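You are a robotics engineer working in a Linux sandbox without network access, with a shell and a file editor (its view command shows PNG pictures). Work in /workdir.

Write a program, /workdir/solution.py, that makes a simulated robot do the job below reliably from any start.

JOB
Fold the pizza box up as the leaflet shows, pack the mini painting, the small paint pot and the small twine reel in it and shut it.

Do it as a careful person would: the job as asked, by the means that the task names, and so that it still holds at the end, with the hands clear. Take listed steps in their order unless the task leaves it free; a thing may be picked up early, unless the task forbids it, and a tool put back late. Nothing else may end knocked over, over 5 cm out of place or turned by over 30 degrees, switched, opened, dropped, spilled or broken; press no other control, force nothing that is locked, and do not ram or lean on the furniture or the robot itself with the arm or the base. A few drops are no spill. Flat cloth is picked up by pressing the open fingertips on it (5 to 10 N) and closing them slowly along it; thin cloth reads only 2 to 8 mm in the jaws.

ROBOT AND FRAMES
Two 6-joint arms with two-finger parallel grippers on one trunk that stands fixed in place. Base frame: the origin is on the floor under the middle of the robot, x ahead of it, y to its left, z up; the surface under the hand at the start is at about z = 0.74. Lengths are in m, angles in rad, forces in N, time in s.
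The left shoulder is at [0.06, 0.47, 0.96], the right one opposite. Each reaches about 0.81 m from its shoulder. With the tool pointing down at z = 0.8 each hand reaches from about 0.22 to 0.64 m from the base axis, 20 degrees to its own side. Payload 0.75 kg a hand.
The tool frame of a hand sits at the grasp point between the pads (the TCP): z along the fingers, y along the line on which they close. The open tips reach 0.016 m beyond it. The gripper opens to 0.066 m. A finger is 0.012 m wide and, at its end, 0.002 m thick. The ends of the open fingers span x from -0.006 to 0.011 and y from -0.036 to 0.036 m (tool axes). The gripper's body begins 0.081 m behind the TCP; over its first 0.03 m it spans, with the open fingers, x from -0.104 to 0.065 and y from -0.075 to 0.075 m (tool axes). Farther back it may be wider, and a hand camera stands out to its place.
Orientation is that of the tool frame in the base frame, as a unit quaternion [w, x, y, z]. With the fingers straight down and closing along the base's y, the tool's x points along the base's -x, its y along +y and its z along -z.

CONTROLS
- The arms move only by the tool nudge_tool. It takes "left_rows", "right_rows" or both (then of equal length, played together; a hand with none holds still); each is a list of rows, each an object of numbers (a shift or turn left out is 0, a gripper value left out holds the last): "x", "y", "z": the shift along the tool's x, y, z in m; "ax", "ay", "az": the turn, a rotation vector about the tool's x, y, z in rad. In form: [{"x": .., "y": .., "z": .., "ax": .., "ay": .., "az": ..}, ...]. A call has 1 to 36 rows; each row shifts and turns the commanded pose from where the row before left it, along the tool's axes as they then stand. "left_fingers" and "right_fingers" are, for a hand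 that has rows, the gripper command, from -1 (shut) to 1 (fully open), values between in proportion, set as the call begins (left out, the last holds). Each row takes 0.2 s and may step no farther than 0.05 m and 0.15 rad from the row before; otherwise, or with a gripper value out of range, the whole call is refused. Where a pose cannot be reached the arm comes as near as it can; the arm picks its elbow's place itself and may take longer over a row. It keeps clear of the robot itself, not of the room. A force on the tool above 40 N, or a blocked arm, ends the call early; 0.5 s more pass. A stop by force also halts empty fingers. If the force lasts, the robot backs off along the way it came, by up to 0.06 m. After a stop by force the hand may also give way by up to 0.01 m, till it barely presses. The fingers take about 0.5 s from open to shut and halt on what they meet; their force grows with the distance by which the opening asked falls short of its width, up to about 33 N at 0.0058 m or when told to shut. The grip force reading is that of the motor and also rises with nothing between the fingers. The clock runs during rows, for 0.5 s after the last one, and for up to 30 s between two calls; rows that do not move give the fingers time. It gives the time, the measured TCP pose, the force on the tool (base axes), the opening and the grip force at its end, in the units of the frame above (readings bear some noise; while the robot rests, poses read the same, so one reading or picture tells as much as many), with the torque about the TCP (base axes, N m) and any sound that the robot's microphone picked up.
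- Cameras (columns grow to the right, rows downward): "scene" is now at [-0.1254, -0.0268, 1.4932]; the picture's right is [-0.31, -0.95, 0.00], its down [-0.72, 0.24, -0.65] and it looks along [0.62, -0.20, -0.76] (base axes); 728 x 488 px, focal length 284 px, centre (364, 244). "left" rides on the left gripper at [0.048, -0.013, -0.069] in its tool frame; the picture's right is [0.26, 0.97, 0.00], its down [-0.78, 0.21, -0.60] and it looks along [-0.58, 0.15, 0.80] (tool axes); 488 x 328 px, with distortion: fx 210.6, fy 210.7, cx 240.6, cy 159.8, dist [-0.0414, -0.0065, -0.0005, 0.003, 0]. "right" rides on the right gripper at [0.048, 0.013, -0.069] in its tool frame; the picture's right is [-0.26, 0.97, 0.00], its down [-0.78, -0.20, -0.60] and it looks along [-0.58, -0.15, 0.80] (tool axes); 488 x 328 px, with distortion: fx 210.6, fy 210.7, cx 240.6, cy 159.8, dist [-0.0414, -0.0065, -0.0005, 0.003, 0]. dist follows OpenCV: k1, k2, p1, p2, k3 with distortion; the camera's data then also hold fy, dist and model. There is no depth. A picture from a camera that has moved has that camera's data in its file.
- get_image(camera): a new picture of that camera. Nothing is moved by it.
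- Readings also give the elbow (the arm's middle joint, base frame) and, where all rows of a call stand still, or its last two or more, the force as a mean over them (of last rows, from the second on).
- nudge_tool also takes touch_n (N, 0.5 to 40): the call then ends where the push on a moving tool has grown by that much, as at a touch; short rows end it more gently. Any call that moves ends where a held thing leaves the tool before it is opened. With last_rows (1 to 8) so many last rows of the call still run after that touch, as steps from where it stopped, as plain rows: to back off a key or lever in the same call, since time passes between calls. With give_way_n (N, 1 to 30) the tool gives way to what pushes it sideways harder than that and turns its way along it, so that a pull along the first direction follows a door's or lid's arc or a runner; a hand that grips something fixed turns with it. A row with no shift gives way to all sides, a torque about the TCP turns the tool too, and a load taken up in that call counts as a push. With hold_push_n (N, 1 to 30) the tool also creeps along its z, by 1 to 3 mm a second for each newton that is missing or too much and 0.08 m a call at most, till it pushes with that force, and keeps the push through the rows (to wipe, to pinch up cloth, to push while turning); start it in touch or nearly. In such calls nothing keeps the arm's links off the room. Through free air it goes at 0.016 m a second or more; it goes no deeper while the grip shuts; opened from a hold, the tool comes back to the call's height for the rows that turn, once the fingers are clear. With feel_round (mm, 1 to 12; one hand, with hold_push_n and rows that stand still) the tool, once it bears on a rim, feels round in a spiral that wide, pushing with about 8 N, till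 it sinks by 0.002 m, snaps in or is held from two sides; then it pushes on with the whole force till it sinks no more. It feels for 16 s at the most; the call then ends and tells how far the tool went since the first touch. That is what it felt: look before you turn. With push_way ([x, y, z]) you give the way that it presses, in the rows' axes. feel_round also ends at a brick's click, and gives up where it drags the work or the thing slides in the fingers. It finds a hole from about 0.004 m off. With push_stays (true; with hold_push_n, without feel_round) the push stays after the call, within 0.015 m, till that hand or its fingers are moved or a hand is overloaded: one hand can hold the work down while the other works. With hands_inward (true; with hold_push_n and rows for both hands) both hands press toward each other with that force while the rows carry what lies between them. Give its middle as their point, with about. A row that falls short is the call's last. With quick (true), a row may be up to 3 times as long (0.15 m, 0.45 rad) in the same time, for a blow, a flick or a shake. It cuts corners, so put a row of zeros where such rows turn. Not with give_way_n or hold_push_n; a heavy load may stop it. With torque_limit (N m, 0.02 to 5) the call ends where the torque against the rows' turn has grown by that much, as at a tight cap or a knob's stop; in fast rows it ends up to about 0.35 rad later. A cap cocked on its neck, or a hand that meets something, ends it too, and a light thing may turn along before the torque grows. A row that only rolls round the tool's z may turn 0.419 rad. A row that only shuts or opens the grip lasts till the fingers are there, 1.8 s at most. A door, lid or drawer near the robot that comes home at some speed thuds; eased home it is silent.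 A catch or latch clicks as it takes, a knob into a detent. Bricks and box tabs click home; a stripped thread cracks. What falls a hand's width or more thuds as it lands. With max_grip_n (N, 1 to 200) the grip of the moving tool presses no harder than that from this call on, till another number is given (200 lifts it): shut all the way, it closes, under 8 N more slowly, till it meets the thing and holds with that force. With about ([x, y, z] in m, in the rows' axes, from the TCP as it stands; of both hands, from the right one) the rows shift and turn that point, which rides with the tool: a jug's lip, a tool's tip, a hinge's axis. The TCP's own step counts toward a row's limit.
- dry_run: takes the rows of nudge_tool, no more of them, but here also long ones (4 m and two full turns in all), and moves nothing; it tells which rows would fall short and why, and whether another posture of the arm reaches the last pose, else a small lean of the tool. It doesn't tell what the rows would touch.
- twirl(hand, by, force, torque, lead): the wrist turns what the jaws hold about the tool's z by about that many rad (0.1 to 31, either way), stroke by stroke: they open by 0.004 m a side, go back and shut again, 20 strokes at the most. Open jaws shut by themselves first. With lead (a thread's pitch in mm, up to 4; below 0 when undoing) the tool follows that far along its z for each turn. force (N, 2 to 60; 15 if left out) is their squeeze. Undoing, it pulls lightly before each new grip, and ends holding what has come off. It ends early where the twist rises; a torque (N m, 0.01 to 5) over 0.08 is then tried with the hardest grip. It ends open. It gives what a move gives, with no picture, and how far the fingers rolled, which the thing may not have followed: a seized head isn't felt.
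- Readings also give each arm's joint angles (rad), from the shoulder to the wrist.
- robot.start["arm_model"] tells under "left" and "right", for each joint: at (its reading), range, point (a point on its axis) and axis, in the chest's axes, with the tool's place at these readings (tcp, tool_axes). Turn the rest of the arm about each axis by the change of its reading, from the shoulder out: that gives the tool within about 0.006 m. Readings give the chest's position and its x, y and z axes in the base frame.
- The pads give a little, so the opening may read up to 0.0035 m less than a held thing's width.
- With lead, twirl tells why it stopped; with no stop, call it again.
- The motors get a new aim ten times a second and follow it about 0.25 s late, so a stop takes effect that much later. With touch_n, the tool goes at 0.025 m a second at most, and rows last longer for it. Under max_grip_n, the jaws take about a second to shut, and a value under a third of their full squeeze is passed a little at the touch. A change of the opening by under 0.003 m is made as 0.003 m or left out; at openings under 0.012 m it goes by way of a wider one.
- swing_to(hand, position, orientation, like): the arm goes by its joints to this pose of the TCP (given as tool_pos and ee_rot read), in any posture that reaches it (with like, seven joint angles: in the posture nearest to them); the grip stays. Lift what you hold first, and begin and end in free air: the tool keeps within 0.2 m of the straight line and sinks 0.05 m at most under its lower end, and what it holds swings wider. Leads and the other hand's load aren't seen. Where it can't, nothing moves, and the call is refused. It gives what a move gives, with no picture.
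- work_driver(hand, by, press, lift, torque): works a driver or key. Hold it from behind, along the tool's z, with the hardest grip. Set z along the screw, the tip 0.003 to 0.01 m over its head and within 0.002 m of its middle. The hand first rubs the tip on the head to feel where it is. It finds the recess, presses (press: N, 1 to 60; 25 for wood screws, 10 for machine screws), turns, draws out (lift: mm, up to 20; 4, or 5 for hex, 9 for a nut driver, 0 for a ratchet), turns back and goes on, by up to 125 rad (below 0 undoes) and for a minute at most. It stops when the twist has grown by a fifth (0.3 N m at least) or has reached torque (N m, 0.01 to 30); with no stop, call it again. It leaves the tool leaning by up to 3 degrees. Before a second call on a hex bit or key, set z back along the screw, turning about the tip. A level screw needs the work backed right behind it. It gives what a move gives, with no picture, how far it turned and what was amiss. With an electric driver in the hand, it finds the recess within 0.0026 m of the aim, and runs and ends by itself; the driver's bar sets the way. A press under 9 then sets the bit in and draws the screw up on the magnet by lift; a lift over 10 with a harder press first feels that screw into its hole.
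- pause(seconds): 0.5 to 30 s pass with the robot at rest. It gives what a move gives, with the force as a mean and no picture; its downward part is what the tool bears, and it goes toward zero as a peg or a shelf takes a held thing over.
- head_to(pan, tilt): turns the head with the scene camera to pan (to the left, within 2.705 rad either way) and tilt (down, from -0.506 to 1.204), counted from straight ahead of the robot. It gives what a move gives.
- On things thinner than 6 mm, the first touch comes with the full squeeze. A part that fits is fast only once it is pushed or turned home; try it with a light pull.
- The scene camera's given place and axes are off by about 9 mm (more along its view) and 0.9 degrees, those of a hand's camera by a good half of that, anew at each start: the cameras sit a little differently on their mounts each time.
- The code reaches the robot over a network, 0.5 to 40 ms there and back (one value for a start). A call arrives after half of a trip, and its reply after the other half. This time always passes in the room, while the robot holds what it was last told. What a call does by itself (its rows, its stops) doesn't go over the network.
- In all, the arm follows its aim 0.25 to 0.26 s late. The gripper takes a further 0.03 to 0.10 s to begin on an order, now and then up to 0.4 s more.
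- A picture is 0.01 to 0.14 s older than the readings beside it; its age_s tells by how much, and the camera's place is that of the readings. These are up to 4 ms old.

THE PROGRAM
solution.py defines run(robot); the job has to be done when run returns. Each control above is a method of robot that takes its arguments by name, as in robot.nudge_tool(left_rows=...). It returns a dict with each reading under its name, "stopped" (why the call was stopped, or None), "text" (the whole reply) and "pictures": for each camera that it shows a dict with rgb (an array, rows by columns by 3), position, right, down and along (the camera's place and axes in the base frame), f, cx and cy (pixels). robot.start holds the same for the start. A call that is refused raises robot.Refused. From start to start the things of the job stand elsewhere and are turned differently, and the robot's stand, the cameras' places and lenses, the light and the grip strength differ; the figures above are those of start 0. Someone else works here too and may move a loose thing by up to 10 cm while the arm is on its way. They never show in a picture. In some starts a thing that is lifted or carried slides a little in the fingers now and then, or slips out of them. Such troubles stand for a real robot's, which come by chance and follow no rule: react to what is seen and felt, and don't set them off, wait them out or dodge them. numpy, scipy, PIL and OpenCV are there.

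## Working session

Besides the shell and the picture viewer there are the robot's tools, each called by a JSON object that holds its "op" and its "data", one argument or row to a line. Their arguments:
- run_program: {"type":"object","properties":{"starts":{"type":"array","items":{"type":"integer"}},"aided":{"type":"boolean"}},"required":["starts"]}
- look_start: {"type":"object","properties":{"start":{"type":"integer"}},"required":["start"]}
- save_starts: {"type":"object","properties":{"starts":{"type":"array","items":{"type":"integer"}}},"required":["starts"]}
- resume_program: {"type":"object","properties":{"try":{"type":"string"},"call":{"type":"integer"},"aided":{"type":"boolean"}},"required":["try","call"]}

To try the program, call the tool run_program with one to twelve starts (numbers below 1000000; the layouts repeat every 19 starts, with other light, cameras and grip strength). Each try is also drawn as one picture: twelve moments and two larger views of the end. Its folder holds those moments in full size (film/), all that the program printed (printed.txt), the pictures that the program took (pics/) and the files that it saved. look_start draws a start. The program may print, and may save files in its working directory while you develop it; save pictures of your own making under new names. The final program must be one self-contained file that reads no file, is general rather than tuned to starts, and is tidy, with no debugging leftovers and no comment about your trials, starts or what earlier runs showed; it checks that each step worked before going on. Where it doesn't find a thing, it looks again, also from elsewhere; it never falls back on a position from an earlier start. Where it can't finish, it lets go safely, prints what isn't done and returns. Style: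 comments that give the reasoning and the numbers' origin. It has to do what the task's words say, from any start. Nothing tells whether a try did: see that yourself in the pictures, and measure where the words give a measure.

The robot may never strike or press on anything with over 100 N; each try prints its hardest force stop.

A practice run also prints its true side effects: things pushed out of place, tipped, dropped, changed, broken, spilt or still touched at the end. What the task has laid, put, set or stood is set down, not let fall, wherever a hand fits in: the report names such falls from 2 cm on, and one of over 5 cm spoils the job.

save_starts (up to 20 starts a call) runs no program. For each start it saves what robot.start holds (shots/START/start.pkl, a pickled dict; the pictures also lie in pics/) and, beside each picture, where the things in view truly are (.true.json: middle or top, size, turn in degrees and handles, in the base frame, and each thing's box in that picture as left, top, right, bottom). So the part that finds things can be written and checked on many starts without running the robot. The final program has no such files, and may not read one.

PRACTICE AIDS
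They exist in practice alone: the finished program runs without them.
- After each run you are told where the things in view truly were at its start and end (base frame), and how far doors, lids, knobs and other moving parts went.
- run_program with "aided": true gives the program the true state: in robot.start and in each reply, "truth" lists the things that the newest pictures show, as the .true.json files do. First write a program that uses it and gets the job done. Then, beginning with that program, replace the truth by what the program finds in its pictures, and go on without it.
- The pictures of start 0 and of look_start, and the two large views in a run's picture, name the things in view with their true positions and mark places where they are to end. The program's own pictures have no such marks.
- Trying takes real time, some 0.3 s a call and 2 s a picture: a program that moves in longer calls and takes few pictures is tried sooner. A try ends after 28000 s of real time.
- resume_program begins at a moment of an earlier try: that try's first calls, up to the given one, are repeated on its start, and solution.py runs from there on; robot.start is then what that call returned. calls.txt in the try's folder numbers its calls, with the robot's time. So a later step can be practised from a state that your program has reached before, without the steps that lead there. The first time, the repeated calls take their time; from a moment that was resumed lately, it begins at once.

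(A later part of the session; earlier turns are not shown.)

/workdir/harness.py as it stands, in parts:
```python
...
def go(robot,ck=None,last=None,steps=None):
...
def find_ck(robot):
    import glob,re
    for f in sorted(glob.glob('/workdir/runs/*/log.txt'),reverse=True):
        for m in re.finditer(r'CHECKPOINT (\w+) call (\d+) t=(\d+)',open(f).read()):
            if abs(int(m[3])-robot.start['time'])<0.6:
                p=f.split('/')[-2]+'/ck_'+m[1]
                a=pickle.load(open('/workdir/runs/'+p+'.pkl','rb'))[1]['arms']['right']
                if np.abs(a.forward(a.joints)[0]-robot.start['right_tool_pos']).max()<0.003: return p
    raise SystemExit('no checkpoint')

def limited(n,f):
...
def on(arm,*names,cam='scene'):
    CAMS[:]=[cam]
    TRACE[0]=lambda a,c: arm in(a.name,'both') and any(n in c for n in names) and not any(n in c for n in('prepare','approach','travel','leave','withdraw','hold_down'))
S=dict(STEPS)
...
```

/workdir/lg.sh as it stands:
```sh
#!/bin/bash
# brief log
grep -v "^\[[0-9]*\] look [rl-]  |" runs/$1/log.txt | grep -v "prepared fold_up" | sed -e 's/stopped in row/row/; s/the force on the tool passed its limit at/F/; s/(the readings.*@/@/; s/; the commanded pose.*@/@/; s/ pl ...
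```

```bash
cd /workdir; for s in 0 1 6 9 11; do echo "== $s"; ./lg.sh 101_start$s 170 | awk '/CHECKPOINT back/{f=1} f' | grep -v "find \(painting\|pot\|reel\) left \[" ; done
```

```text
== 0
CHECKPOINT back call 837 t=1201 real 694 cpu 85
[842] find reel scene [291. 115. 0.] 
[842] plan mini painting take turn -11 lean 16 put turn -90 lean 16
[854] look l fBE=98(+5) | at [309. -92. -4.] share 0.91
[857] let go mini painting fallen False w 49.2 at [-33.4 -29.7 10.3] F [-6.4, 14.2, 5.3]
[861] look - fBE=97(+4) | at [311. -93. -5.] share 0.95
[864] shift clamp [91.6 0. 28. ] from [311. -93. -5.] to [312. -64. -8.]
[878] plan small paint pot take turn -135 lean 32 put turn -15 lean 32
 [888] left hand out of reach, approached as far as the arm can: row 24 (row 24: the arm would meet the other arm; short by 0.007 m and 0.052 rad) @ set_down:2010 approac
[890] look l B=41(+8) | at [ 312. -186. -18.] share 0.32
 resync l [ 30. 58. -34.]
[891] let go small paint pot fallen True w 43.2 at [57.6 37.9 45.7] F [-9.4, 27.9, -7.9]
 [892] STOPPED row 8 (left hand): the force on the tool changed by as much as was asked (hand on the other arm)@ work:2094 pack:2056 let_go:2024
 [894] left hand out of reach, approached as far as the arm can: row 5 (row 5: the arm would meet the other arm; short by 0.007 m and 0.0 rad) @ pack:2056 let_go:2030 wit
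Trouble with pack: it found no way there; nothing moved
 [895] left hand out of reach, approached as far as the arm can: row 2 (row 2: the arm would meet the other arm; short by 0.007 m and 0.0 rad) @ work:2098 stand_clear:208
 resync l [ -3. 9. -44.]
 resync r [ 1. -0. 1.]
[900] look - fBE=97(+4) | at [ 322. -160. -18.] share 0.93
[901] look - fBE=97(+4) | at [ 322. -160. -18.] share 0.93
[904] shift clamp [91.6 0. 28. ] from [ 322. -160. -18.] to [312. -64. -8.]
[918] plan small paint pot take turn -90 lean 32 put turn -30 lean 32
 [928] left hand out of reach, approached as far as the arm can: row 14 (row 14: the arm would meet the other arm; short by 0.008 m and 0.052 rad) @ set_down:2010 approac
[930] look l nW=82(-4) | at [312. -78. -8.] share 0.89
 resync l [ 20. 55. -17.]
 [932] left hand out of reach, approached as far as the arm can: row 2 (row 2: the arm would meet the other arm; short by 0.007 m and 0.035 rad) @ set_down:2010 approach:
[934] let go small paint pot fallen False w 43.6 at [60.3 6.6 47.1] F [-2.7, 5.6, 28.5]
 [936] left hand out of reach, approached as far as the arm can: row 6 (row 6: the arm would meet the other arm; short by 0.012 m and 0.0 rad) @ pack:2056 let_go:2030 wit
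 resync l [ 17. 42. -34.]
Trouble with pack: it found no way there; nothing moved
 [938] left hand out of reach, approached as far as the arm can: row 2 (row 2: the arm would meet the other arm; short by 0.007 m and 0.0 rad) @ work:2098 stand_clear:208
 resync l [ 17. 42. -43.]
[941] look - fBE=97(+4) | at [312. -78. -8.] share 0.91
 resync l [ 13. 33. -30.]
[944] look - fBE=98(+5) | at [312. -78. -8.] share 0.94
[947] plan small paint pot take turn -15 lean 32 put turn -15 lean 32
[962] let go small paint pot fallen False w 43.6 at [ 35. -23. 10.9] F [-3.6, 12.5, 3.4]
[969] plan small twine reel take turn 30 lean 8 put turn -105 lean 8
[984] let go small twine reel fallen False w 42.4 at [-0.3 40.1 11.3] F [1.3, -0.9, 6.1]
[988] look - fBE=97(+4) | at [312. -78. -8.] share 0.94
CHECKPOINT pack call 991 t=1417 real 806 cpu 100
[991] shift clamp [91.6 0. 28. ] from [312. -78. -8.] to [ 328. -184. -12.]
[994] look r B=37(+4) | at [312. -78. -8.] share 0.89
[1001] look - fBE=97(+5) | at [ 332. -169. -13.] share 0.92
[1001] shift clamp [91.6 0. 28. ] from [ 332. -169. -13.] to [ 328. -184. -12.]
[1011] look - nW=82(-4) | at [ 329. -177. -13.] share 0.93
[1011] shift clamp [91.6 0. 28. ] from [ 329. -177. -13.] to [ 328. -184. -12.]
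[1014] look r nW=82(-4) | at [ 329. -178. -13.] share 0.90
[1021] look - fBE=97(+5) nW=82(-5) | at [ 329. -180. -13.] share 0.92
[1029] look r fBE=97(+4) | at [ 328. -180. -13.] share 0.93
[1030] prepared shut_lid: 0 rooms [3.8] box 10.9
Trouble with lid: the left arm does not reach
[1051] look - fBE=97(+7) B=92(+4) L=70(-22)!! | at [ 329. -178. -13.] share 0.47
[1052] look - fBE=97(+7) B=92(+5) L=70(-23)!! | at [ 329. -178. -13.] share 0.47
[1053] look - fBE=97(+7) L=70(-22)!! | at [ 329. -177. -13.] share 0.51
Trouble with lid: the box is not as it should look
[1054] look - fBE=97(+7) B=92(+4) L=70(-22)!! | at [ 329. -177. -13.] share 0.49
[1055] look - fBE=97(+7) L=73(-20)!! | at [ 330. -174. -13.] share 0.54
[1056] look - fBE=97(+7) L=70(-22)!! | at [ 329. -177. -13.] share 0.50
Trouble with lid: the box is not as it should look
UNDONE ['lid']
[1057] end fS=89 nS=89 fFE=90 nFE=90 fBE=89 nBE=89 F=90 T=82 I=97 B=87 L=92 fW=90 nW=86 P=51 [ 327. -173. -12.]
== 1
CHECKPOINT back call 755 t=1119 real 653 cpu 77
[757] look - fBE=96(+4) | at [335. -61. -7.] share 0.92
[758] find painting scene [515. 247. -12.] turn 0
[759] find pot scene [425. 263. 0.] 
[760] find reel scene [351. 277. 0.] 
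[760] plan mini painting take turn -12 lean 8 put turn -90 lean 8
[772] look l fBE=96(+4) | at [336. -61. -7.] share 0.88
[775] let go mini painting fallen False w 49.2 at [-32. -31. 13.3] F [0.8, -3.4, 6.5]
[779] look - fBE=96(+4) | at [335. -61. -7.] share 0.92
[781] find pot scene [425. 263. 0.] 
[782] find reel scene [349. 278. 0.] 
[782] plan small paint pot take turn -150 lean 32 put turn -15 lean 32
[790] let go small paint pot fallen False w 0.0 at [ 37.7 331.5 11.8] F [0.1, 0.0, 2.1]
[794] look - fBE=96(+4) | at [335. -61. -7.] share 0.92
[796] find pot scene [515. 237. 0.] 
[797] find reel scene [349. 278. 0.] 
[797] plan small paint pot take turn 30 lean 32 put turn -15 lean 32
[809] look l fBE=91 | at [336. -62. -7.] share 0.80
[812] let go small paint pot fallen False w 43.3 at [ 36.8 -27. 14.6] F [-0.5, -2.6, 6.4]
[816] look - fBE=95(+3) | at [335. -61. -7.] share 0.91
[818] find pot scene [369. -93. 0.] 
[819] find reel scene [350. 278. 0.] 
[819] plan small twine reel take turn -30 lean 0 put turn 90 lean 0
[831] look l fBE=97(+5) | at [336. -61. -7.] share 0.75
[834] let go small twine reel fallen False w 42.8 at [ 1.5 40.9 12.9] F [-6.4, 11.7, 6.3]
[838] look - fBE=97(+5) | at [335. -61. -7.] share 0.92
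[840] find pot scene [369. -93. 0.] 
CHECKPOINT pack call 841 t=1244 real 717 cpu 84
[841] shift clamp [91.6 0. 28. ] from [335. -61. -7.] to [360. -64. -12.]
[860] prepared shut_lid: 0 rooms [21.9] box 41.0
[880] look - B=53(+19)!! L=55 P=57(+59)!! | at [360. -68. -11.] share 0.81
[883] look l fBE=93(+4) nBE=93(+5) B=53(+20)!! P=57(+59)!! | at [360. -68. -11.] share 0.82
[887] look r fBE=93(+4) nBE=93(+5) B=52(+19)!! P=57(+59)!! | at [360. -68. -11.] share 0.75
[888] prepared shut_lid: 0 rooms [22.3] box 66.5
 [892] STOPPED row 3 (right hand): F 52 N @ work:2094 shut_lid:1814 insist:1224
 resync l [-5. -1. -4.]
 resync r [-2. -0. -2.]
[899] look - fBE=93(+4) nBE=93(+5) B=53(+20)!! L=47(-8)!! P=62(+64)!! | at [380. -47. -10.] share 0.67
[902] look l B=53(+19)!! L=47(-8)!! fW=80(-6) P=61(+63)!! | at [380. -47. -10.] share 0.64
[906] look r B=52(+18)!! L=46(-10)!! fW=80(-6) P=64(+66)!! | at [380. -47. -10.] share 0.65
[907] prepared shut_lid: 0 rooms [17.5] box 79.2
 [911] STOPPED row 4 (right hand): F 52 N @ work:2094 shut_lid:1814 insist:1224
 resync l [-4. -1. -2.]
 resync r [-2. -1. -1.]
[918] look - B=53(+19)!! L=44(-11)!! fW=80(-6) P=66(+68)!! | at [402. -25. -8.] share 0.71
[921] look l fBE=87(-6) B=52(+18)!! L=45(-10)!! fW=75(-11)!! P=66(+68)!! | at [402. -25. -9.] share 0.68
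[925] look r fBE=87(-6) B=52(+18)!! L=45(-11)!! fW=75(-11)!! P=67(+70)!! | at [402. -25. -8.] share 0.57
[928] look - fBE=87(-6) B=52(+18)!! L=45(-10)!! fW=75(-11)!! P=67(+69)!! | at [402. -25. -8.] share 0.69
[929] prepared shut_lid: 0 rooms [8.1] box 62.8
 [934] STOPPED row 4 (right hand): F 54 N @ work:2094 shut_lid:1814 insist:1224
 resync l [-4. -1. -3.]
 resync r [-2. -1. -3.]
[941] look - fBE=87(-6) B=54(+20)!! L=54 fW=75(-11)!! P=24(+26)!! | at [425. -1. -7.] share 0.77
Trouble with lid: the lid does not stay shut
[942] look - fBE=87(-6) B=53(+20)!! fW=75(-11)!! P=21(+23)!! | at [425. -1. -7.] share 0.77
[945] look l fBE=88(-5) B=54(+20)!! fW=85 P=20(+22)!! | at [425. -1. -7.] share 0.78
[949] look r fBE=88(-5) B=54(+21)!! P=13(+15)!! | at [425. -1. -7.] share 0.76
[950] prepared shut_lid: 0 rooms [0.3] box 45.8
 [954] STOPPED row 4 (right hand): F 44 N @ work:2094 shut_lid:1814 insist:1224
 resync l [-3. 0. -5.]
 resync r [-1. -0. -1.]
[961] look - fBE=88(-5) B=55(+21)!! L=53 P=-3 | at [447. 20. -5.] share 0.86
[964] look l B=54(+20)!! | at [447. 20. -5.] share 0.84
[968] look r B=54(+20)!! | at [446. 20. -5.] share 0.87
[969] prepared shut_lid: 0 rooms [0.3] box 30.7
 [973] STOPPED row 5 (right hand): F 42 N @ work:2094 shut_lid:1814 insist:1224
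 resync l [-2. -0. -3.]
 resync r [-1. -1. -0.]
[980] look - B=55(+21)!! L=53 P=-3 | at [470. 42. -3.] share 0.83
[983] look l B=54(+20)!! | at [470. 43. -3.] share 0.73
[987] look r B=54(+21)!! | at [470. 42. -3.] share 0.82
[988] prepared shut_lid: 0 rooms [0.3] box 12.4
[1008] look - B=55(+21)!! L=53 P=-8(-6) | at [483. 88. -6.] share 0.81
[1011] look l B=53(+20)!! P=-8(-6) | at [483. 89. -7.] share 0.77
[1015] look r B=55(+21)!! | at [483. 88. -6.] share 0.80
[1016] prepared shut_lid: 0 rooms [4.6] box 2.5
[1036] look - B=52(+19)!! L=54 P=-8 | at [498. 118. -5.] share 0.86
Trouble with lid: the lid does not stay shut
[1037] look - B=52(+18)!! | at [498. 119. -5.] share 0.86
Trouble with lid: there is no room to work in
UNDONE ['lid']
[1038] end fS=89 nS=89 fFE=90 nFE=90 fBE=93 nBE=93 F=90 T=80 I=99 B=34 L=55 fW=84 nW=84 P=-7 [497. 110. -7.]
== 6
CHECKPOINT back call 740 t=1062 real 630 cpu 73
[745] plan mini painting take turn -1 lean 16 put turn -90 lean 16
[757] look l fBE=97(+4) | at [361. -53. -4.] share 0.87
[760] let go mini painting fallen False w 49.2 at [-31.3 -28.7 10.7] F [2.4, -4.6, 6.6]
[767] plan small paint pot take turn -60 lean 32 put turn -15 lean 32
[779] look l fBE=92 | at [360. -53. -4.] share 0.75
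[782] let go small paint pot fallen False w 43.5 at [ 37.1 -23.2 11.5] F [-2.2, 6.0, 6.1]
[786] look - fBE=96(+3) | at [361. -52. -4.] share 0.90
[789] plan small twine reel take turn -30 lean 32 put turn -105 lean 16
[804] let go small twine reel fallen False w 42.3 at [-0.5 40.2 13.4] F [0.5, 1.0, 8.0]
[808] look - fBE=97(+4) | at [362. -54. -4.] share 0.90
CHECKPOINT pack call 811 t=1164 real 686 cpu 79
[811] shift clamp [91.6 0. 28. ] from [362. -54. -4.] to [360. -28. -12.]
[830] prepared shut_lid: 0 rooms [9.5] box 7.3
[850] look - B=52(+19)!! L=55(+47)!! P=56(-4) | at [363. -35. -9.] share 0.79
Trouble with lid: there is no room to work in
[851] look - B=51(+18)!! L=55(+47)!! | at [363. -35. -9.] share 0.79
Trouble with lid: there is no room to work in
[852] look - B=51(+18)!! L=55(+47)!! | at [363. -35. -9.] share 0.79
Trouble with lid: there is no room to work in
UNDONE ['lid']
[853] end fS=89 nS=89 fFE=90 nFE=90 fBE=93 nBE=90 F=90 T=79 I=100 B=33 L=8 fW=87 nW=91 P=60 [362. -34. -9.]
== 9
CHECKPOINT back call 803 t=1153 real 694 cpu 80
[807] find pot scene [479. 274. 0.] 
[808] find reel scene [555. 294. 0.] 
[808] plan mini painting take turn -164 lean 8 put turn -90 lean 8
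[821] look l fBE=96(+4) | at [339. -42. -7.] share 0.86
[824] let go mini painting fallen False w 49.0 at [-31.6 -29.9 13. ] F [1.5, -3.7, 6.6]
[828] look - fBE=96(+4) | at [339. -42. -7.] share 0.90
[829] find painting scene [306. -60. 81.] turn 0
[830] find pot scene [479. 274. 0.] 
[831] find reel scene [557. 295. 0.] 
[831] plan small paint pot take turn 45 lean 32 put turn -15 lean 32
[843] look l fBE=92 | at [339. -42. -7.] share 0.75
[846] let go small paint pot fallen False w 43.4 at [ 37.3 -23.8 13.1] F [-3.5, 9.8, 6.5]
[851] find painting scene [307. -60. 82.] turn 1
[852] find pot scene [373. -71. 0.] 
[853] find reel scene [557. 295. 0.] 
[853] plan small twine reel take turn 135 lean 0 put turn 90 lean 0
[868] let go small twine reel fallen False w 42.3 at [ 0.6 37.2 18.8] F [-3.2, 6.3, 13.4]
[873] find painting scene [306. -61. 82.] turn 1
[874] find pot scene [373. -71. 0.] 
[875] find reel scene [348. -10. 0.] tilt 26
CHECKPOINT pack call 875 t=1258 real 750 cpu 87
[875] shift clamp [91.6 0. 28. ] from [339. -42. -7.] to [368. -76. -12.]
[894] prepared shut_lid: 0 rooms [19.7] box 43.6
[914] look - B=51(+18)!! L=46(-10)!! P=69(+72)!! | at [371. -72. -12.] share 0.72
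[917] look l T=81(-4) I=98(+4) B=52(+19)!! L=46(-10)!! fW=85(-5) nW=82(-6) P=71(+74)!! | at [371. -72. -12.] share 0.66
[921] look r T=81(-4) I=98(+4) B=52(+19)!! L=46(-10)!! fW=85(-5) nW=76(-11)!! P=73(+76)!! | at [371. -72. -12.] share 0.59
[924] look - T=81(-4) I=98(+4) B=51(+18)!! L=46(-10)!! fW=85(-5) nW=78(-9)!! P=72(+75)!! | at [371. -72. -12.] share 0.70
[925] prepared shut_lid: 0 rooms [19.2] box 57.4
 [930] STOPPED row 3 (right hand): F 51 N @ work:2094 shut_lid:1814 insist:1224
 resync l [-4. 0. -3.]
 resync r [-0. -0. -2.]
[937] look - T=81(-4) I=98(+4) B=53(+20)!! L=56 fW=85(-5) nW=81(-7) P=63(+66)!! | at [393. -50. -11.] share 0.77
[940] look l T=81(-4) I=98(+4) B=53(+20)!! P=63(+66)!! | at [393. -50. -12.] share 0.82
[944] look r T=81(-4) I=98(+4) B=53(+20)!! P=64(+67)!! | at [393. -50. -12.] share 0.74
[945] prepared shut_lid: 0 rooms [12.1] box 40.7
 [949] STOPPED row 3 (right hand): F 56 N @ work:2094 shut_lid:1814 insist:1224
 resync l [-5. -0. -4.]
 resync r [-1. 0. -1.]
[956] look - T=81(-4) I=98(+4) B=53(+20)!! L=55 P=36(+39)!! | at [416. -26. -11.] share 0.81
[959] look l B=52(+19)!! P=36(+39)!! | at [416. -26. -11.] share 0.81
[963] look r B=53(+20)!! P=35(+38)!! | at [416. -26. -11.] share 0.76
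[964] prepared shut_lid: 0 rooms [8.3] box 23.1
 [968] STOPPED row 4 (right hand): F 46 N @ work:2094 shut_lid:1814 insist:1224
 resync l [-2. 0. -4.]
 resync r [-1. -0. -1.]
[975] look - B=53(+20)!! L=56 P=6(+9)!! | at [438. -2. -9.] share 0.81
Trouble with lid: the lid does not stay shut
[976] look - B=52(+19)!! P=-0(+3) | at [439. -2. -9.] share 0.85
[979] look l B=53(+20)!! | at [439. -2. -10.] share 0.86
[983] look r B=53(+20)!! | at [439. -2. -10.] share 0.82
[984] prepared shut_lid: 0 rooms [0.3] box 6.5
 [988] STOPPED row 4 (right hand): F 44 N @ work:2094 shut_lid:1814 insist:1224
 resync l [-2. 0. -2.]
 resync r [1. 2. 2.]
[995] look - B=52(+19)!! L=56 P=-3 | at [460. 23. -7.] share 0.87
[998] look l B=52(+19)!! | at [460. 23. -7.] share 0.86
[1002] look r B=53(+20)!! | at [460. 23. -7.] share 0.84
[1003] prepared shut_lid: 0 rooms [0.3] box -6.2
 [1007] STOPPED row 5 (right hand): F 40 N @ work:2094 shut_lid:1814 insist:1224
 resync l [-2. -0. -3.]
 resync r [-0. -1. -2.]
[1014] look - B=52(+19)!! L=57 P=-3 | at [481. 48. -6.] share 0.88
Trouble with lid: there is no room to work in
[1015] look - B=53(+19)!! | at [481. 48. -6.] share 0.88
Trouble with lid: there is no room to work in
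UNDONE ['lid']
[1016] end fS=89 nS=89 fFE=90 nFE=90 fBE=93 nBE=92 F=89 T=85 I=94 B=33 L=56 fW=86 nW=85 P=-3 [475. 41. -7.]
== 11
CHECKPOINT back call 891 t=1283 real 770 cpu 93
[893] look - fBE=96(+5) | at [399. -74. 4.] share 0.86
[896] find reel scene [348. 98. 0.] 
[896] shift clamp [91.6 0. 28. ] from [399. -74. 4.] to [320. -64. 4.]
[899] look r fBE=92 | at [400. -74. 4.] share 0.85
[906] look - L=6 | at [319. -64. 4.] share 0.88
[908] find painting scene [515. 112. 3.] turn -1
[910] find reel scene [347. 98. 0.] 
[910] plan mini painting take turn 3 lean 16 put turn -90 lean 16
[925] let go mini painting fallen False w 49.3 at [-30.3 -29.6 14.4] F [-3.3, 7.5, 7.6]
 [928] STOPPED row 3 (left hand): F 40 N @ pack:2037 park:1206 travel:1201
Trouble with pack: row 3 (left hand): F 40 N (the readings are from after the stop); the commanded pose is now the measured one
 resync l [-1. 1. -4.]
 resync r [ 0. -0. 0.]
 resync l [-1. 1. -4.]
Trouble with pack: it found no way there; nothing moved
 resync l [-1. 1. -4.]
 resync r [ 0. -0. 0.]
 resync l [-1. 1. -4.]
Trouble with pack: it found no way there; nothing moved
 resync l [-1. 1. -4.]
 resync r [ 0. -0. 0.]
UNDONE ['pack', 'lid']
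[940] end fS=89 nS=89 fFE=90 nFE=90 fBE=92 nBE=91 F=90 T=82 I=97 B=30 L=8 fW=89 nW=87 P=66 [315. -65. 4.]
```

```bash
cd /workdir; cat > solution.py <<'E'
import sys; sys.path.insert(0,'/workdir')
from harness import *
def run(robot):
    on('both','shut_lid',cam='scene')
    go(robot,steps=[('pack',None),('lid',limited(1,S['lid']))])
E
grep -n "" runs/101_start11/calls.txt | sed -n '924,930p' | cut -c1-200; grep "prepared\|CHECKPOINT" runs/101_start1/log.txt | grep CHECK
```

```text
924:924 1331.6 s nudge_tool
925:925 1332.7 s nudge_tool
926:926 1333.8 s nudge_tool
927:927 1335.8 s nudge_tool
928:928 1337.3 s nudge_tool
929:929 1338.4 s nudge_tool
930:930 1338.4 s get_image
CHECKPOINT cal call 36 t=85 real 44 cpu 7
CHECKPOINT fs call 141 t=221 real 126 cpu 15
CHECKPOINT ns call 241 t=348 real 210 cpu 25
CHECKPOINT e1 call 277 t=408 real 245 cpu 29
CHECKPOINT e2 call 301 t=443 real 266 cpu 31
CHECKPOINT e3 call 336 t=505 real 301 cpu 36
CHECKPOINT e4 call 371 t=569 real 339 cpu 41
CHECKPOINT rf call 426 t=653 real 390 cpu 47
CHECKPOINT roll call 468 t=715 real 424 cpu 50
CHECKPOINT fw call 556 t=830 real 493 cpu 58
CHECKPOINT nw call 647 t=945 real 559 cpu 66
CHECKPOINT flap call 706 t=1018 real 599 cpu 70
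CHECKPOINT back call 755 t=1119 real 653 cpu 77
CHECKPOINT pack call 841 t=1244 real 717 cpu 84
```

{"op": "resume_program", "data": {
  "try": "101_start1",
  "call": 841,
  "aided": true
}}

```text
start 1: the program crashed; ended at 1245 s after 0 calls; force stops 1, the hardest at 40 N; side effects: none; picture: runs/102_start1/film.png
truly, at the start (base frame, m): pizza box middle [0.348, -0.054, 0.741], turned 145.0 degrees; mini painting middle [0.514, 0.237, 0.752], turned -102.0 degrees; pizza box inside top [0.347, -0.056, 0.743], turned 145.0 degrees; small paint pot middle [0.426, 0.255, 0.754], turned -102.0 degrees; small twine reel middle [0.35, 0.271, 0.754], turned -102.0 degrees; pizza box back wall middle [0.279, -0.153, 0.741], turned to -0.0 degrees (shut 90.0, open 0.0); pizza box left side middle [0.443, -0.121, 0.741], turned to 0.0 degrees (shut 90.0, open 0.0); pizza box right side middle [0.254, 0.013, 0.741], turned to 0.0 degrees (shut 90.0, open 0.0); pizza box front wall middle [0.418, 0.044, 0.741], turned to -0.0 degrees (shut 90.0, open 0.0); pizza box left back ear middle [0.373, -0.219, 0.741], turned to 0.0 degrees (shut 90.0, open 0.0); kit tray middle [0.436, 0.253, 0.745], turned -102.0 degrees; pizza box wall top middle [0.434, 0.067, 0.741], turned to -0.0 degrees (shut 90.0, open 0.0); pizza box left front ear middle [0.513, -0.021, 0.741], turned to -0.0 degrees (shut 90.0, open 0.0); pizza box right front ear middle [0.325, 0.113, 0.741], turned to -0.0 degrees (shut 90.0, open 0.0); pizza box inner wall middle [0.45, 0.089, 0.741], turned to 0.0 degrees (shut 90.0, open 0.0); pizza box lid middle [0.212, -0.247, 0.741], turned to -0.0 degrees (shut 90.0, open 0.0)
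truly, at the end (base frame, m): pizza box middle [0.332, -0.068, 0.741], turned 172.0 degrees; mini painting middle [0.297, -0.088, 0.751], turned 173.0 degrees; pizza box inside top [0.332, -0.07, 0.743], turned 172.0 degrees; small paint pot middle [0.366, -0.1, 0.753], turned -156.0 degrees; small twine reel middle [0.34, -0.029, 0.753], turned 11.0 degrees; pizza box lid flap middle [0.295, -0.328, 0.916], turned to 59.3 degrees (shut 90.0, open 0.0); pizza box lid middle [0.303, -0.268, 0.833], turned to 8.9 degrees (shut 90.0, open 0.0); pizza box left lid wing middle [0.392, -0.269, 0.849], turned to 88.1 degrees (shut 90.0, open 0.0); pizza box right lid wing middle [0.218, -0.244, 0.849], turned to 88.1 degrees (shut 90.0, open 0.0); pizza box back wall middle [0.315, -0.183, 0.755], turned to 35.3 degrees (shut 90.0, open 0.0); pizza box left back ear middle [0.383, -0.169, 0.766], turned to 92.0 degrees (shut 90.0, open 0.0); pizza box right back ear middle [0.255, -0.15, 0.766], turned to 92.5 degrees (shut 90.0, open 0.0); yellow t-shirt middle [0.515, 0.505, 0.762], its own corners (two of the hem, then the upper outer ends) [[0.565, 0.529, 0.743], [0.511, 0.5, 0.742], [0.482, 0.567, 0.741], [0.559, 0.39, 0.741]], the middle of its top edge [0.469, 0.47, 0.742], 22% lying open; pizza box left side middle [0.423, -0.081, 0.766], turned to 88.8 degrees (shut 90.0, open 0.0); pizza box right side middle [0.241, -0.055, 0.766], turned to 89.3 degrees (shut 90.0, open 0.0); kit tray middle [0.436, 0.253, 0.745], turned -102.0 degrees
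truly, parts that move: pizza box back wall turns from 90 (shut) to 0 (open) degrees: -0 at the start, -0.4 to 90.6 on the way, 35.3 at the end; pizza box left side turns from 90 (shut) to 0 (open) degrees: 0 at the start, 0 to 148.3 on the way, 88.8 at the end; pizza box right side turns from 90 (shut) to 0 (open) degrees: 0 at the start, 0 to 143.1 on the way, 89.3 at the end; pizza box front wall turns from 90 (shut) to 0 (open) degrees: -0 at the start, -0.1 to 93.1 on the way, 89.5 at the end; pizza box left back ear turns from 90 (shut) to 0 (open) degrees: 0 at the start, -28 to 172 on the way, 92 at the end; pizza box wall top turns from 90 (shut) to 0 (open) degrees: -0 at the start, -0.2 to 97 on the way, 80 at the end; pizza box left front ear turns from 90 (shut) to 0 (open) degrees: -0 at the start, -27.8 to 163.4 on the way, 89.6 at the end; pizza box right front ear turns from 90 (shut) to 0 (open) degrees: -0 at the start, -17.2 to 164.8 on the way, 89.6 at the end
no checkpoint
```

```bash
cd /workdir; sed -i "s/robot.start\['time'\])<0.6/robot.start['time'])<2.5/" harness.py
```

```text
(no output)
```

{"op": "resume_program", "data": {
  "try": "101_start1",
  "call": 841,
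  "aided": true
}}

```text
start 1: the program ran to its end; ended at 1329 s after 54 calls; force stops 0; side effects: none; picture: runs/103_start1/film.png
truly, at the start (base frame, m): pizza box middle [0.348, -0.054, 0.741], turned 145.0 degrees; mini painting middle [0.514, 0.237, 0.752], turned -102.0 degrees; pizza box inside top [0.347, -0.056, 0.743], turned 145.0 degrees; small paint pot middle [0.426, 0.255, 0.754], turned -102.0 degrees; small twine reel middle [0.35, 0.271, 0.754], turned -102.0 degrees; pizza box back wall middle [0.279, -0.153, 0.741], turned to -0.0 degrees (shut 90.0, open 0.0); pizza box left side middle [0.443, -0.121, 0.741], turned to 0.0 degrees (shut 90.0, open 0.0); pizza box right side middle [0.254, 0.013, 0.741], turned to 0.0 degrees (shut 90.0, open 0.0); pizza box front wall middle [0.418, 0.044, 0.741], turned to -0.0 degrees (shut 90.0, open 0.0); pizza box left back ear middle [0.373, -0.219, 0.741], turned to 0.0 degrees (shut 90.0, open 0.0); kit tray middle [0.436, 0.253, 0.745], turned -102.0 degrees; pizza box wall top middle [0.434, 0.067, 0.741], turned to -0.0 degrees (shut 90.0, open 0.0); pizza box left front ear middle [0.513, -0.021, 0.741], turned to -0.0 degrees (shut 90.0, open 0.0); pizza box right front ear middle [0.325, 0.113, 0.741], turned to -0.0 degrees (shut 90.0, open 0.0); pizza box inner wall middle [0.45, 0.089, 0.741], turned to 0.0 degrees (shut 90.0, open 0.0); pizza box lid middle [0.212, -0.247, 0.741], turned to -0.0 degrees (shut 90.0, open 0.0)
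truly, at the end (base frame, m): pizza box middle [0.364, -0.037, 0.741], turned 163.0 degrees; mini painting middle [0.325, -0.052, 0.751], turned 164.0 degrees; pizza box inside top [0.364, -0.038, 0.743], turned 163.0 degrees; small paint pot middle [0.392, -0.075, 0.753], turned -164.0 degrees; small twine reel middle [0.377, 0.0, 0.753], turned 2.0 degrees; yellow t-shirt middle [0.515, 0.505, 0.762], its own corners (two of the hem, then the upper outer ends) [[0.565, 0.529, 0.743], [0.511, 0.5, 0.742], [0.482, 0.567, 0.741], [0.559, 0.39, 0.741]], the middle of its top edge [0.469, 0.47, 0.742], 22% lying open; kit tray middle [0.436, 0.253, 0.745], turned -102.0 degrees
truly, parts that move: pizza box back wall turns from 90 (shut) to 0 (open) degrees: -0 at the start, -0 to 90.6 on the way, 71.7 at the end; pizza box left side turns from 90 (shut) to 0 (open) degrees: 0 at the start, 0 to 89 on the way, 89 at the end; pizza box right side turns from 90 (shut) to 0 (open) degrees: 0 at the start, 0 to 89.3 on the way, 89.2 at the end; pizza box front wall turns from 90 (shut) to 0 (open) degrees: -0 at the start, -0 to 89.5 on the way, 89.5 at the end; pizza box left back ear turns from 90 (shut) to 0 (open) degrees: 0 at the start, 0 to 92 on the way, 88.3 at the end; pizza box wall top turns from 90 (shut) to 0 (open) degrees: -0 at the start, -0 to 80.1 on the way, 80.1 at the end; pizza box left front ear turns from 90 (shut) to 0 (open) degrees: -0 at the start, -0 to -0 on the way, -0 at the end; pizza box right front ear turns from 90 (shut) to 0 (open) degrees: -0 at the start, -0 to 89.6 on the way, 89.6 at the end
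FAILED in lid Stuck('enough') 
[895] end fS=89 nS=89 nFE=90 fBE=91 nBE=92 F=90 T=80 I=99 B=90 L=88 fW=88 nW=88 P=11 [364. -37. -17.]
```

```bash
cd /workdir; ./lg.sh 103_start1 190
```

```text
from 101_start1/ck_pack
[841] shift clamp [91.6 0. 28. ] from [335. -61. -7.] to [360. -64. -12.]
[851] look - fBE=96(+4) | at [358. -64. -11.] share 0.92
[860] prepared shut_lid: 0 rooms [22.] box 41.7
 [861] shut_lid:1811 l [ -1. 100. 32.] [ -1. 100. 32.] miss [-1. 0. -0.] w0 F [-6. 3. 4.] g25 | box [-2. -7. -0.] z0
 [863] shut_lid:1812 r [ 2. -223. 91.] [ 2. -244. 34.] miss [ 2. -1. 0.] w60 F [-3. -1. 5.] g0 | box [-2. -7. -0.] z0
 [865] shut_lid:1813 r [ 3. -59. 90.] [ 3. -101. 46.] miss [ 3. -0. 4.] w60 F [-1. -0. -4.] g1 | B=90.6 L=41.0 box [-2. -6. -0.] z0
 [867] insist:1224 r [ -1. -51. 65.] [ -2. -103. 35.] miss [-1. -3. -3.] w60 F [-2. -4. 4.] g1 | L=71.4 box [-2. -6. -0.] z0
 [869] shut_lid:1815 l [ 1. 171. 90.] [ 1. 171. 90.] miss [1. 1. 0.] w0 F [ 8. -3. -6.] g25 | box [-2. -6. -0.] z0
 [872] shut_lid:1818 l [-22. 141. 73.] [ 18. 141. 75.] miss [-2. 0. 0.] w40 F [-8. 6. 0.] g0 | box [-2. -6. -0.] z0
 [874] insist:1224 l [-21. 82. 75.] [19. 82. 77.] miss [-1. -3. 4.] w40 F [10. -3. -1.] g0 | fBE=89.3 nBE=89.3 B=86.6 L=84.8 box [ -2. -12. 1.] z0
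 [876] insist:1224 r [ -6. -53. 58.] [ -6. -107. 31.] miss [-5. -6. -6.] w60 F [-3. -5. 3.] g0 | B=87.7 box [ -6. -16. 1.] z0
 [878] insist:1224 l [-33. 67. 60.] [ 7. 66. 62.] miss [-13. -20. 4.] w40 F [-2. 2. 8.] g0 | fBE=90.6 B=89.9 L=87.6 P=27.4 box [ -6. -16. 1.] z0
 [880] insist:1224 r [ -6. -52. 52.] [ -6. -108. 31.] miss [-6. -7. -5.] w60 F [-4. -5. 2.] g0 | P=23.8 box [ -6. -16. 1.] z0
 [882] shut_lid:1823 l [-22. 127. 96.] [ 18. 128. 98.] miss [-2. 2. -2.] w40 F [ 0. 0. -5.] g0 | fBE=91.4 nBE=90.4 L=83.0 P=47.4 box [-3. 22. -5.] z0
 [884] insist:1224 r [ -5. -49. 51.] [ -4. -107. 34.] miss [-4. -5. -0.] w60 F [-6. -9. 13.] g0 | nBE=91.7 L=85.5 P=45.0 box [-2. 23. -5.] z0
 [886] shut_lid:1825 l [-20. 60. 59.] [20. 61. 61.] miss [-1. 1. 2.] w40 F [1. 0. 5.] g0 | P=41.0 box [-2. 24. -5.] z0
 [888] shut_lid:1826 l [-20. 60. 54.] [20. 61. 56.] miss [-0. 1. 7.] w40 F [ 1. -1. 16.] g0 | L=88.3 P=10.9 box [-2. 24. -5.] z0
[894] look - fBE=96(+4) B=53(-37)!! L=52(-36)!! P=37(+26)!! | at [367. -31. -16.] share 0.87
FAILED in lid Stuck('enough') 
[895] end fS=89 nS=89 nFE=90 fBE=91 nBE=92 F=90 T=80 I=99 B=90 L=88 fW=88 nW=88 P=11 [364. -37. -17.]
```

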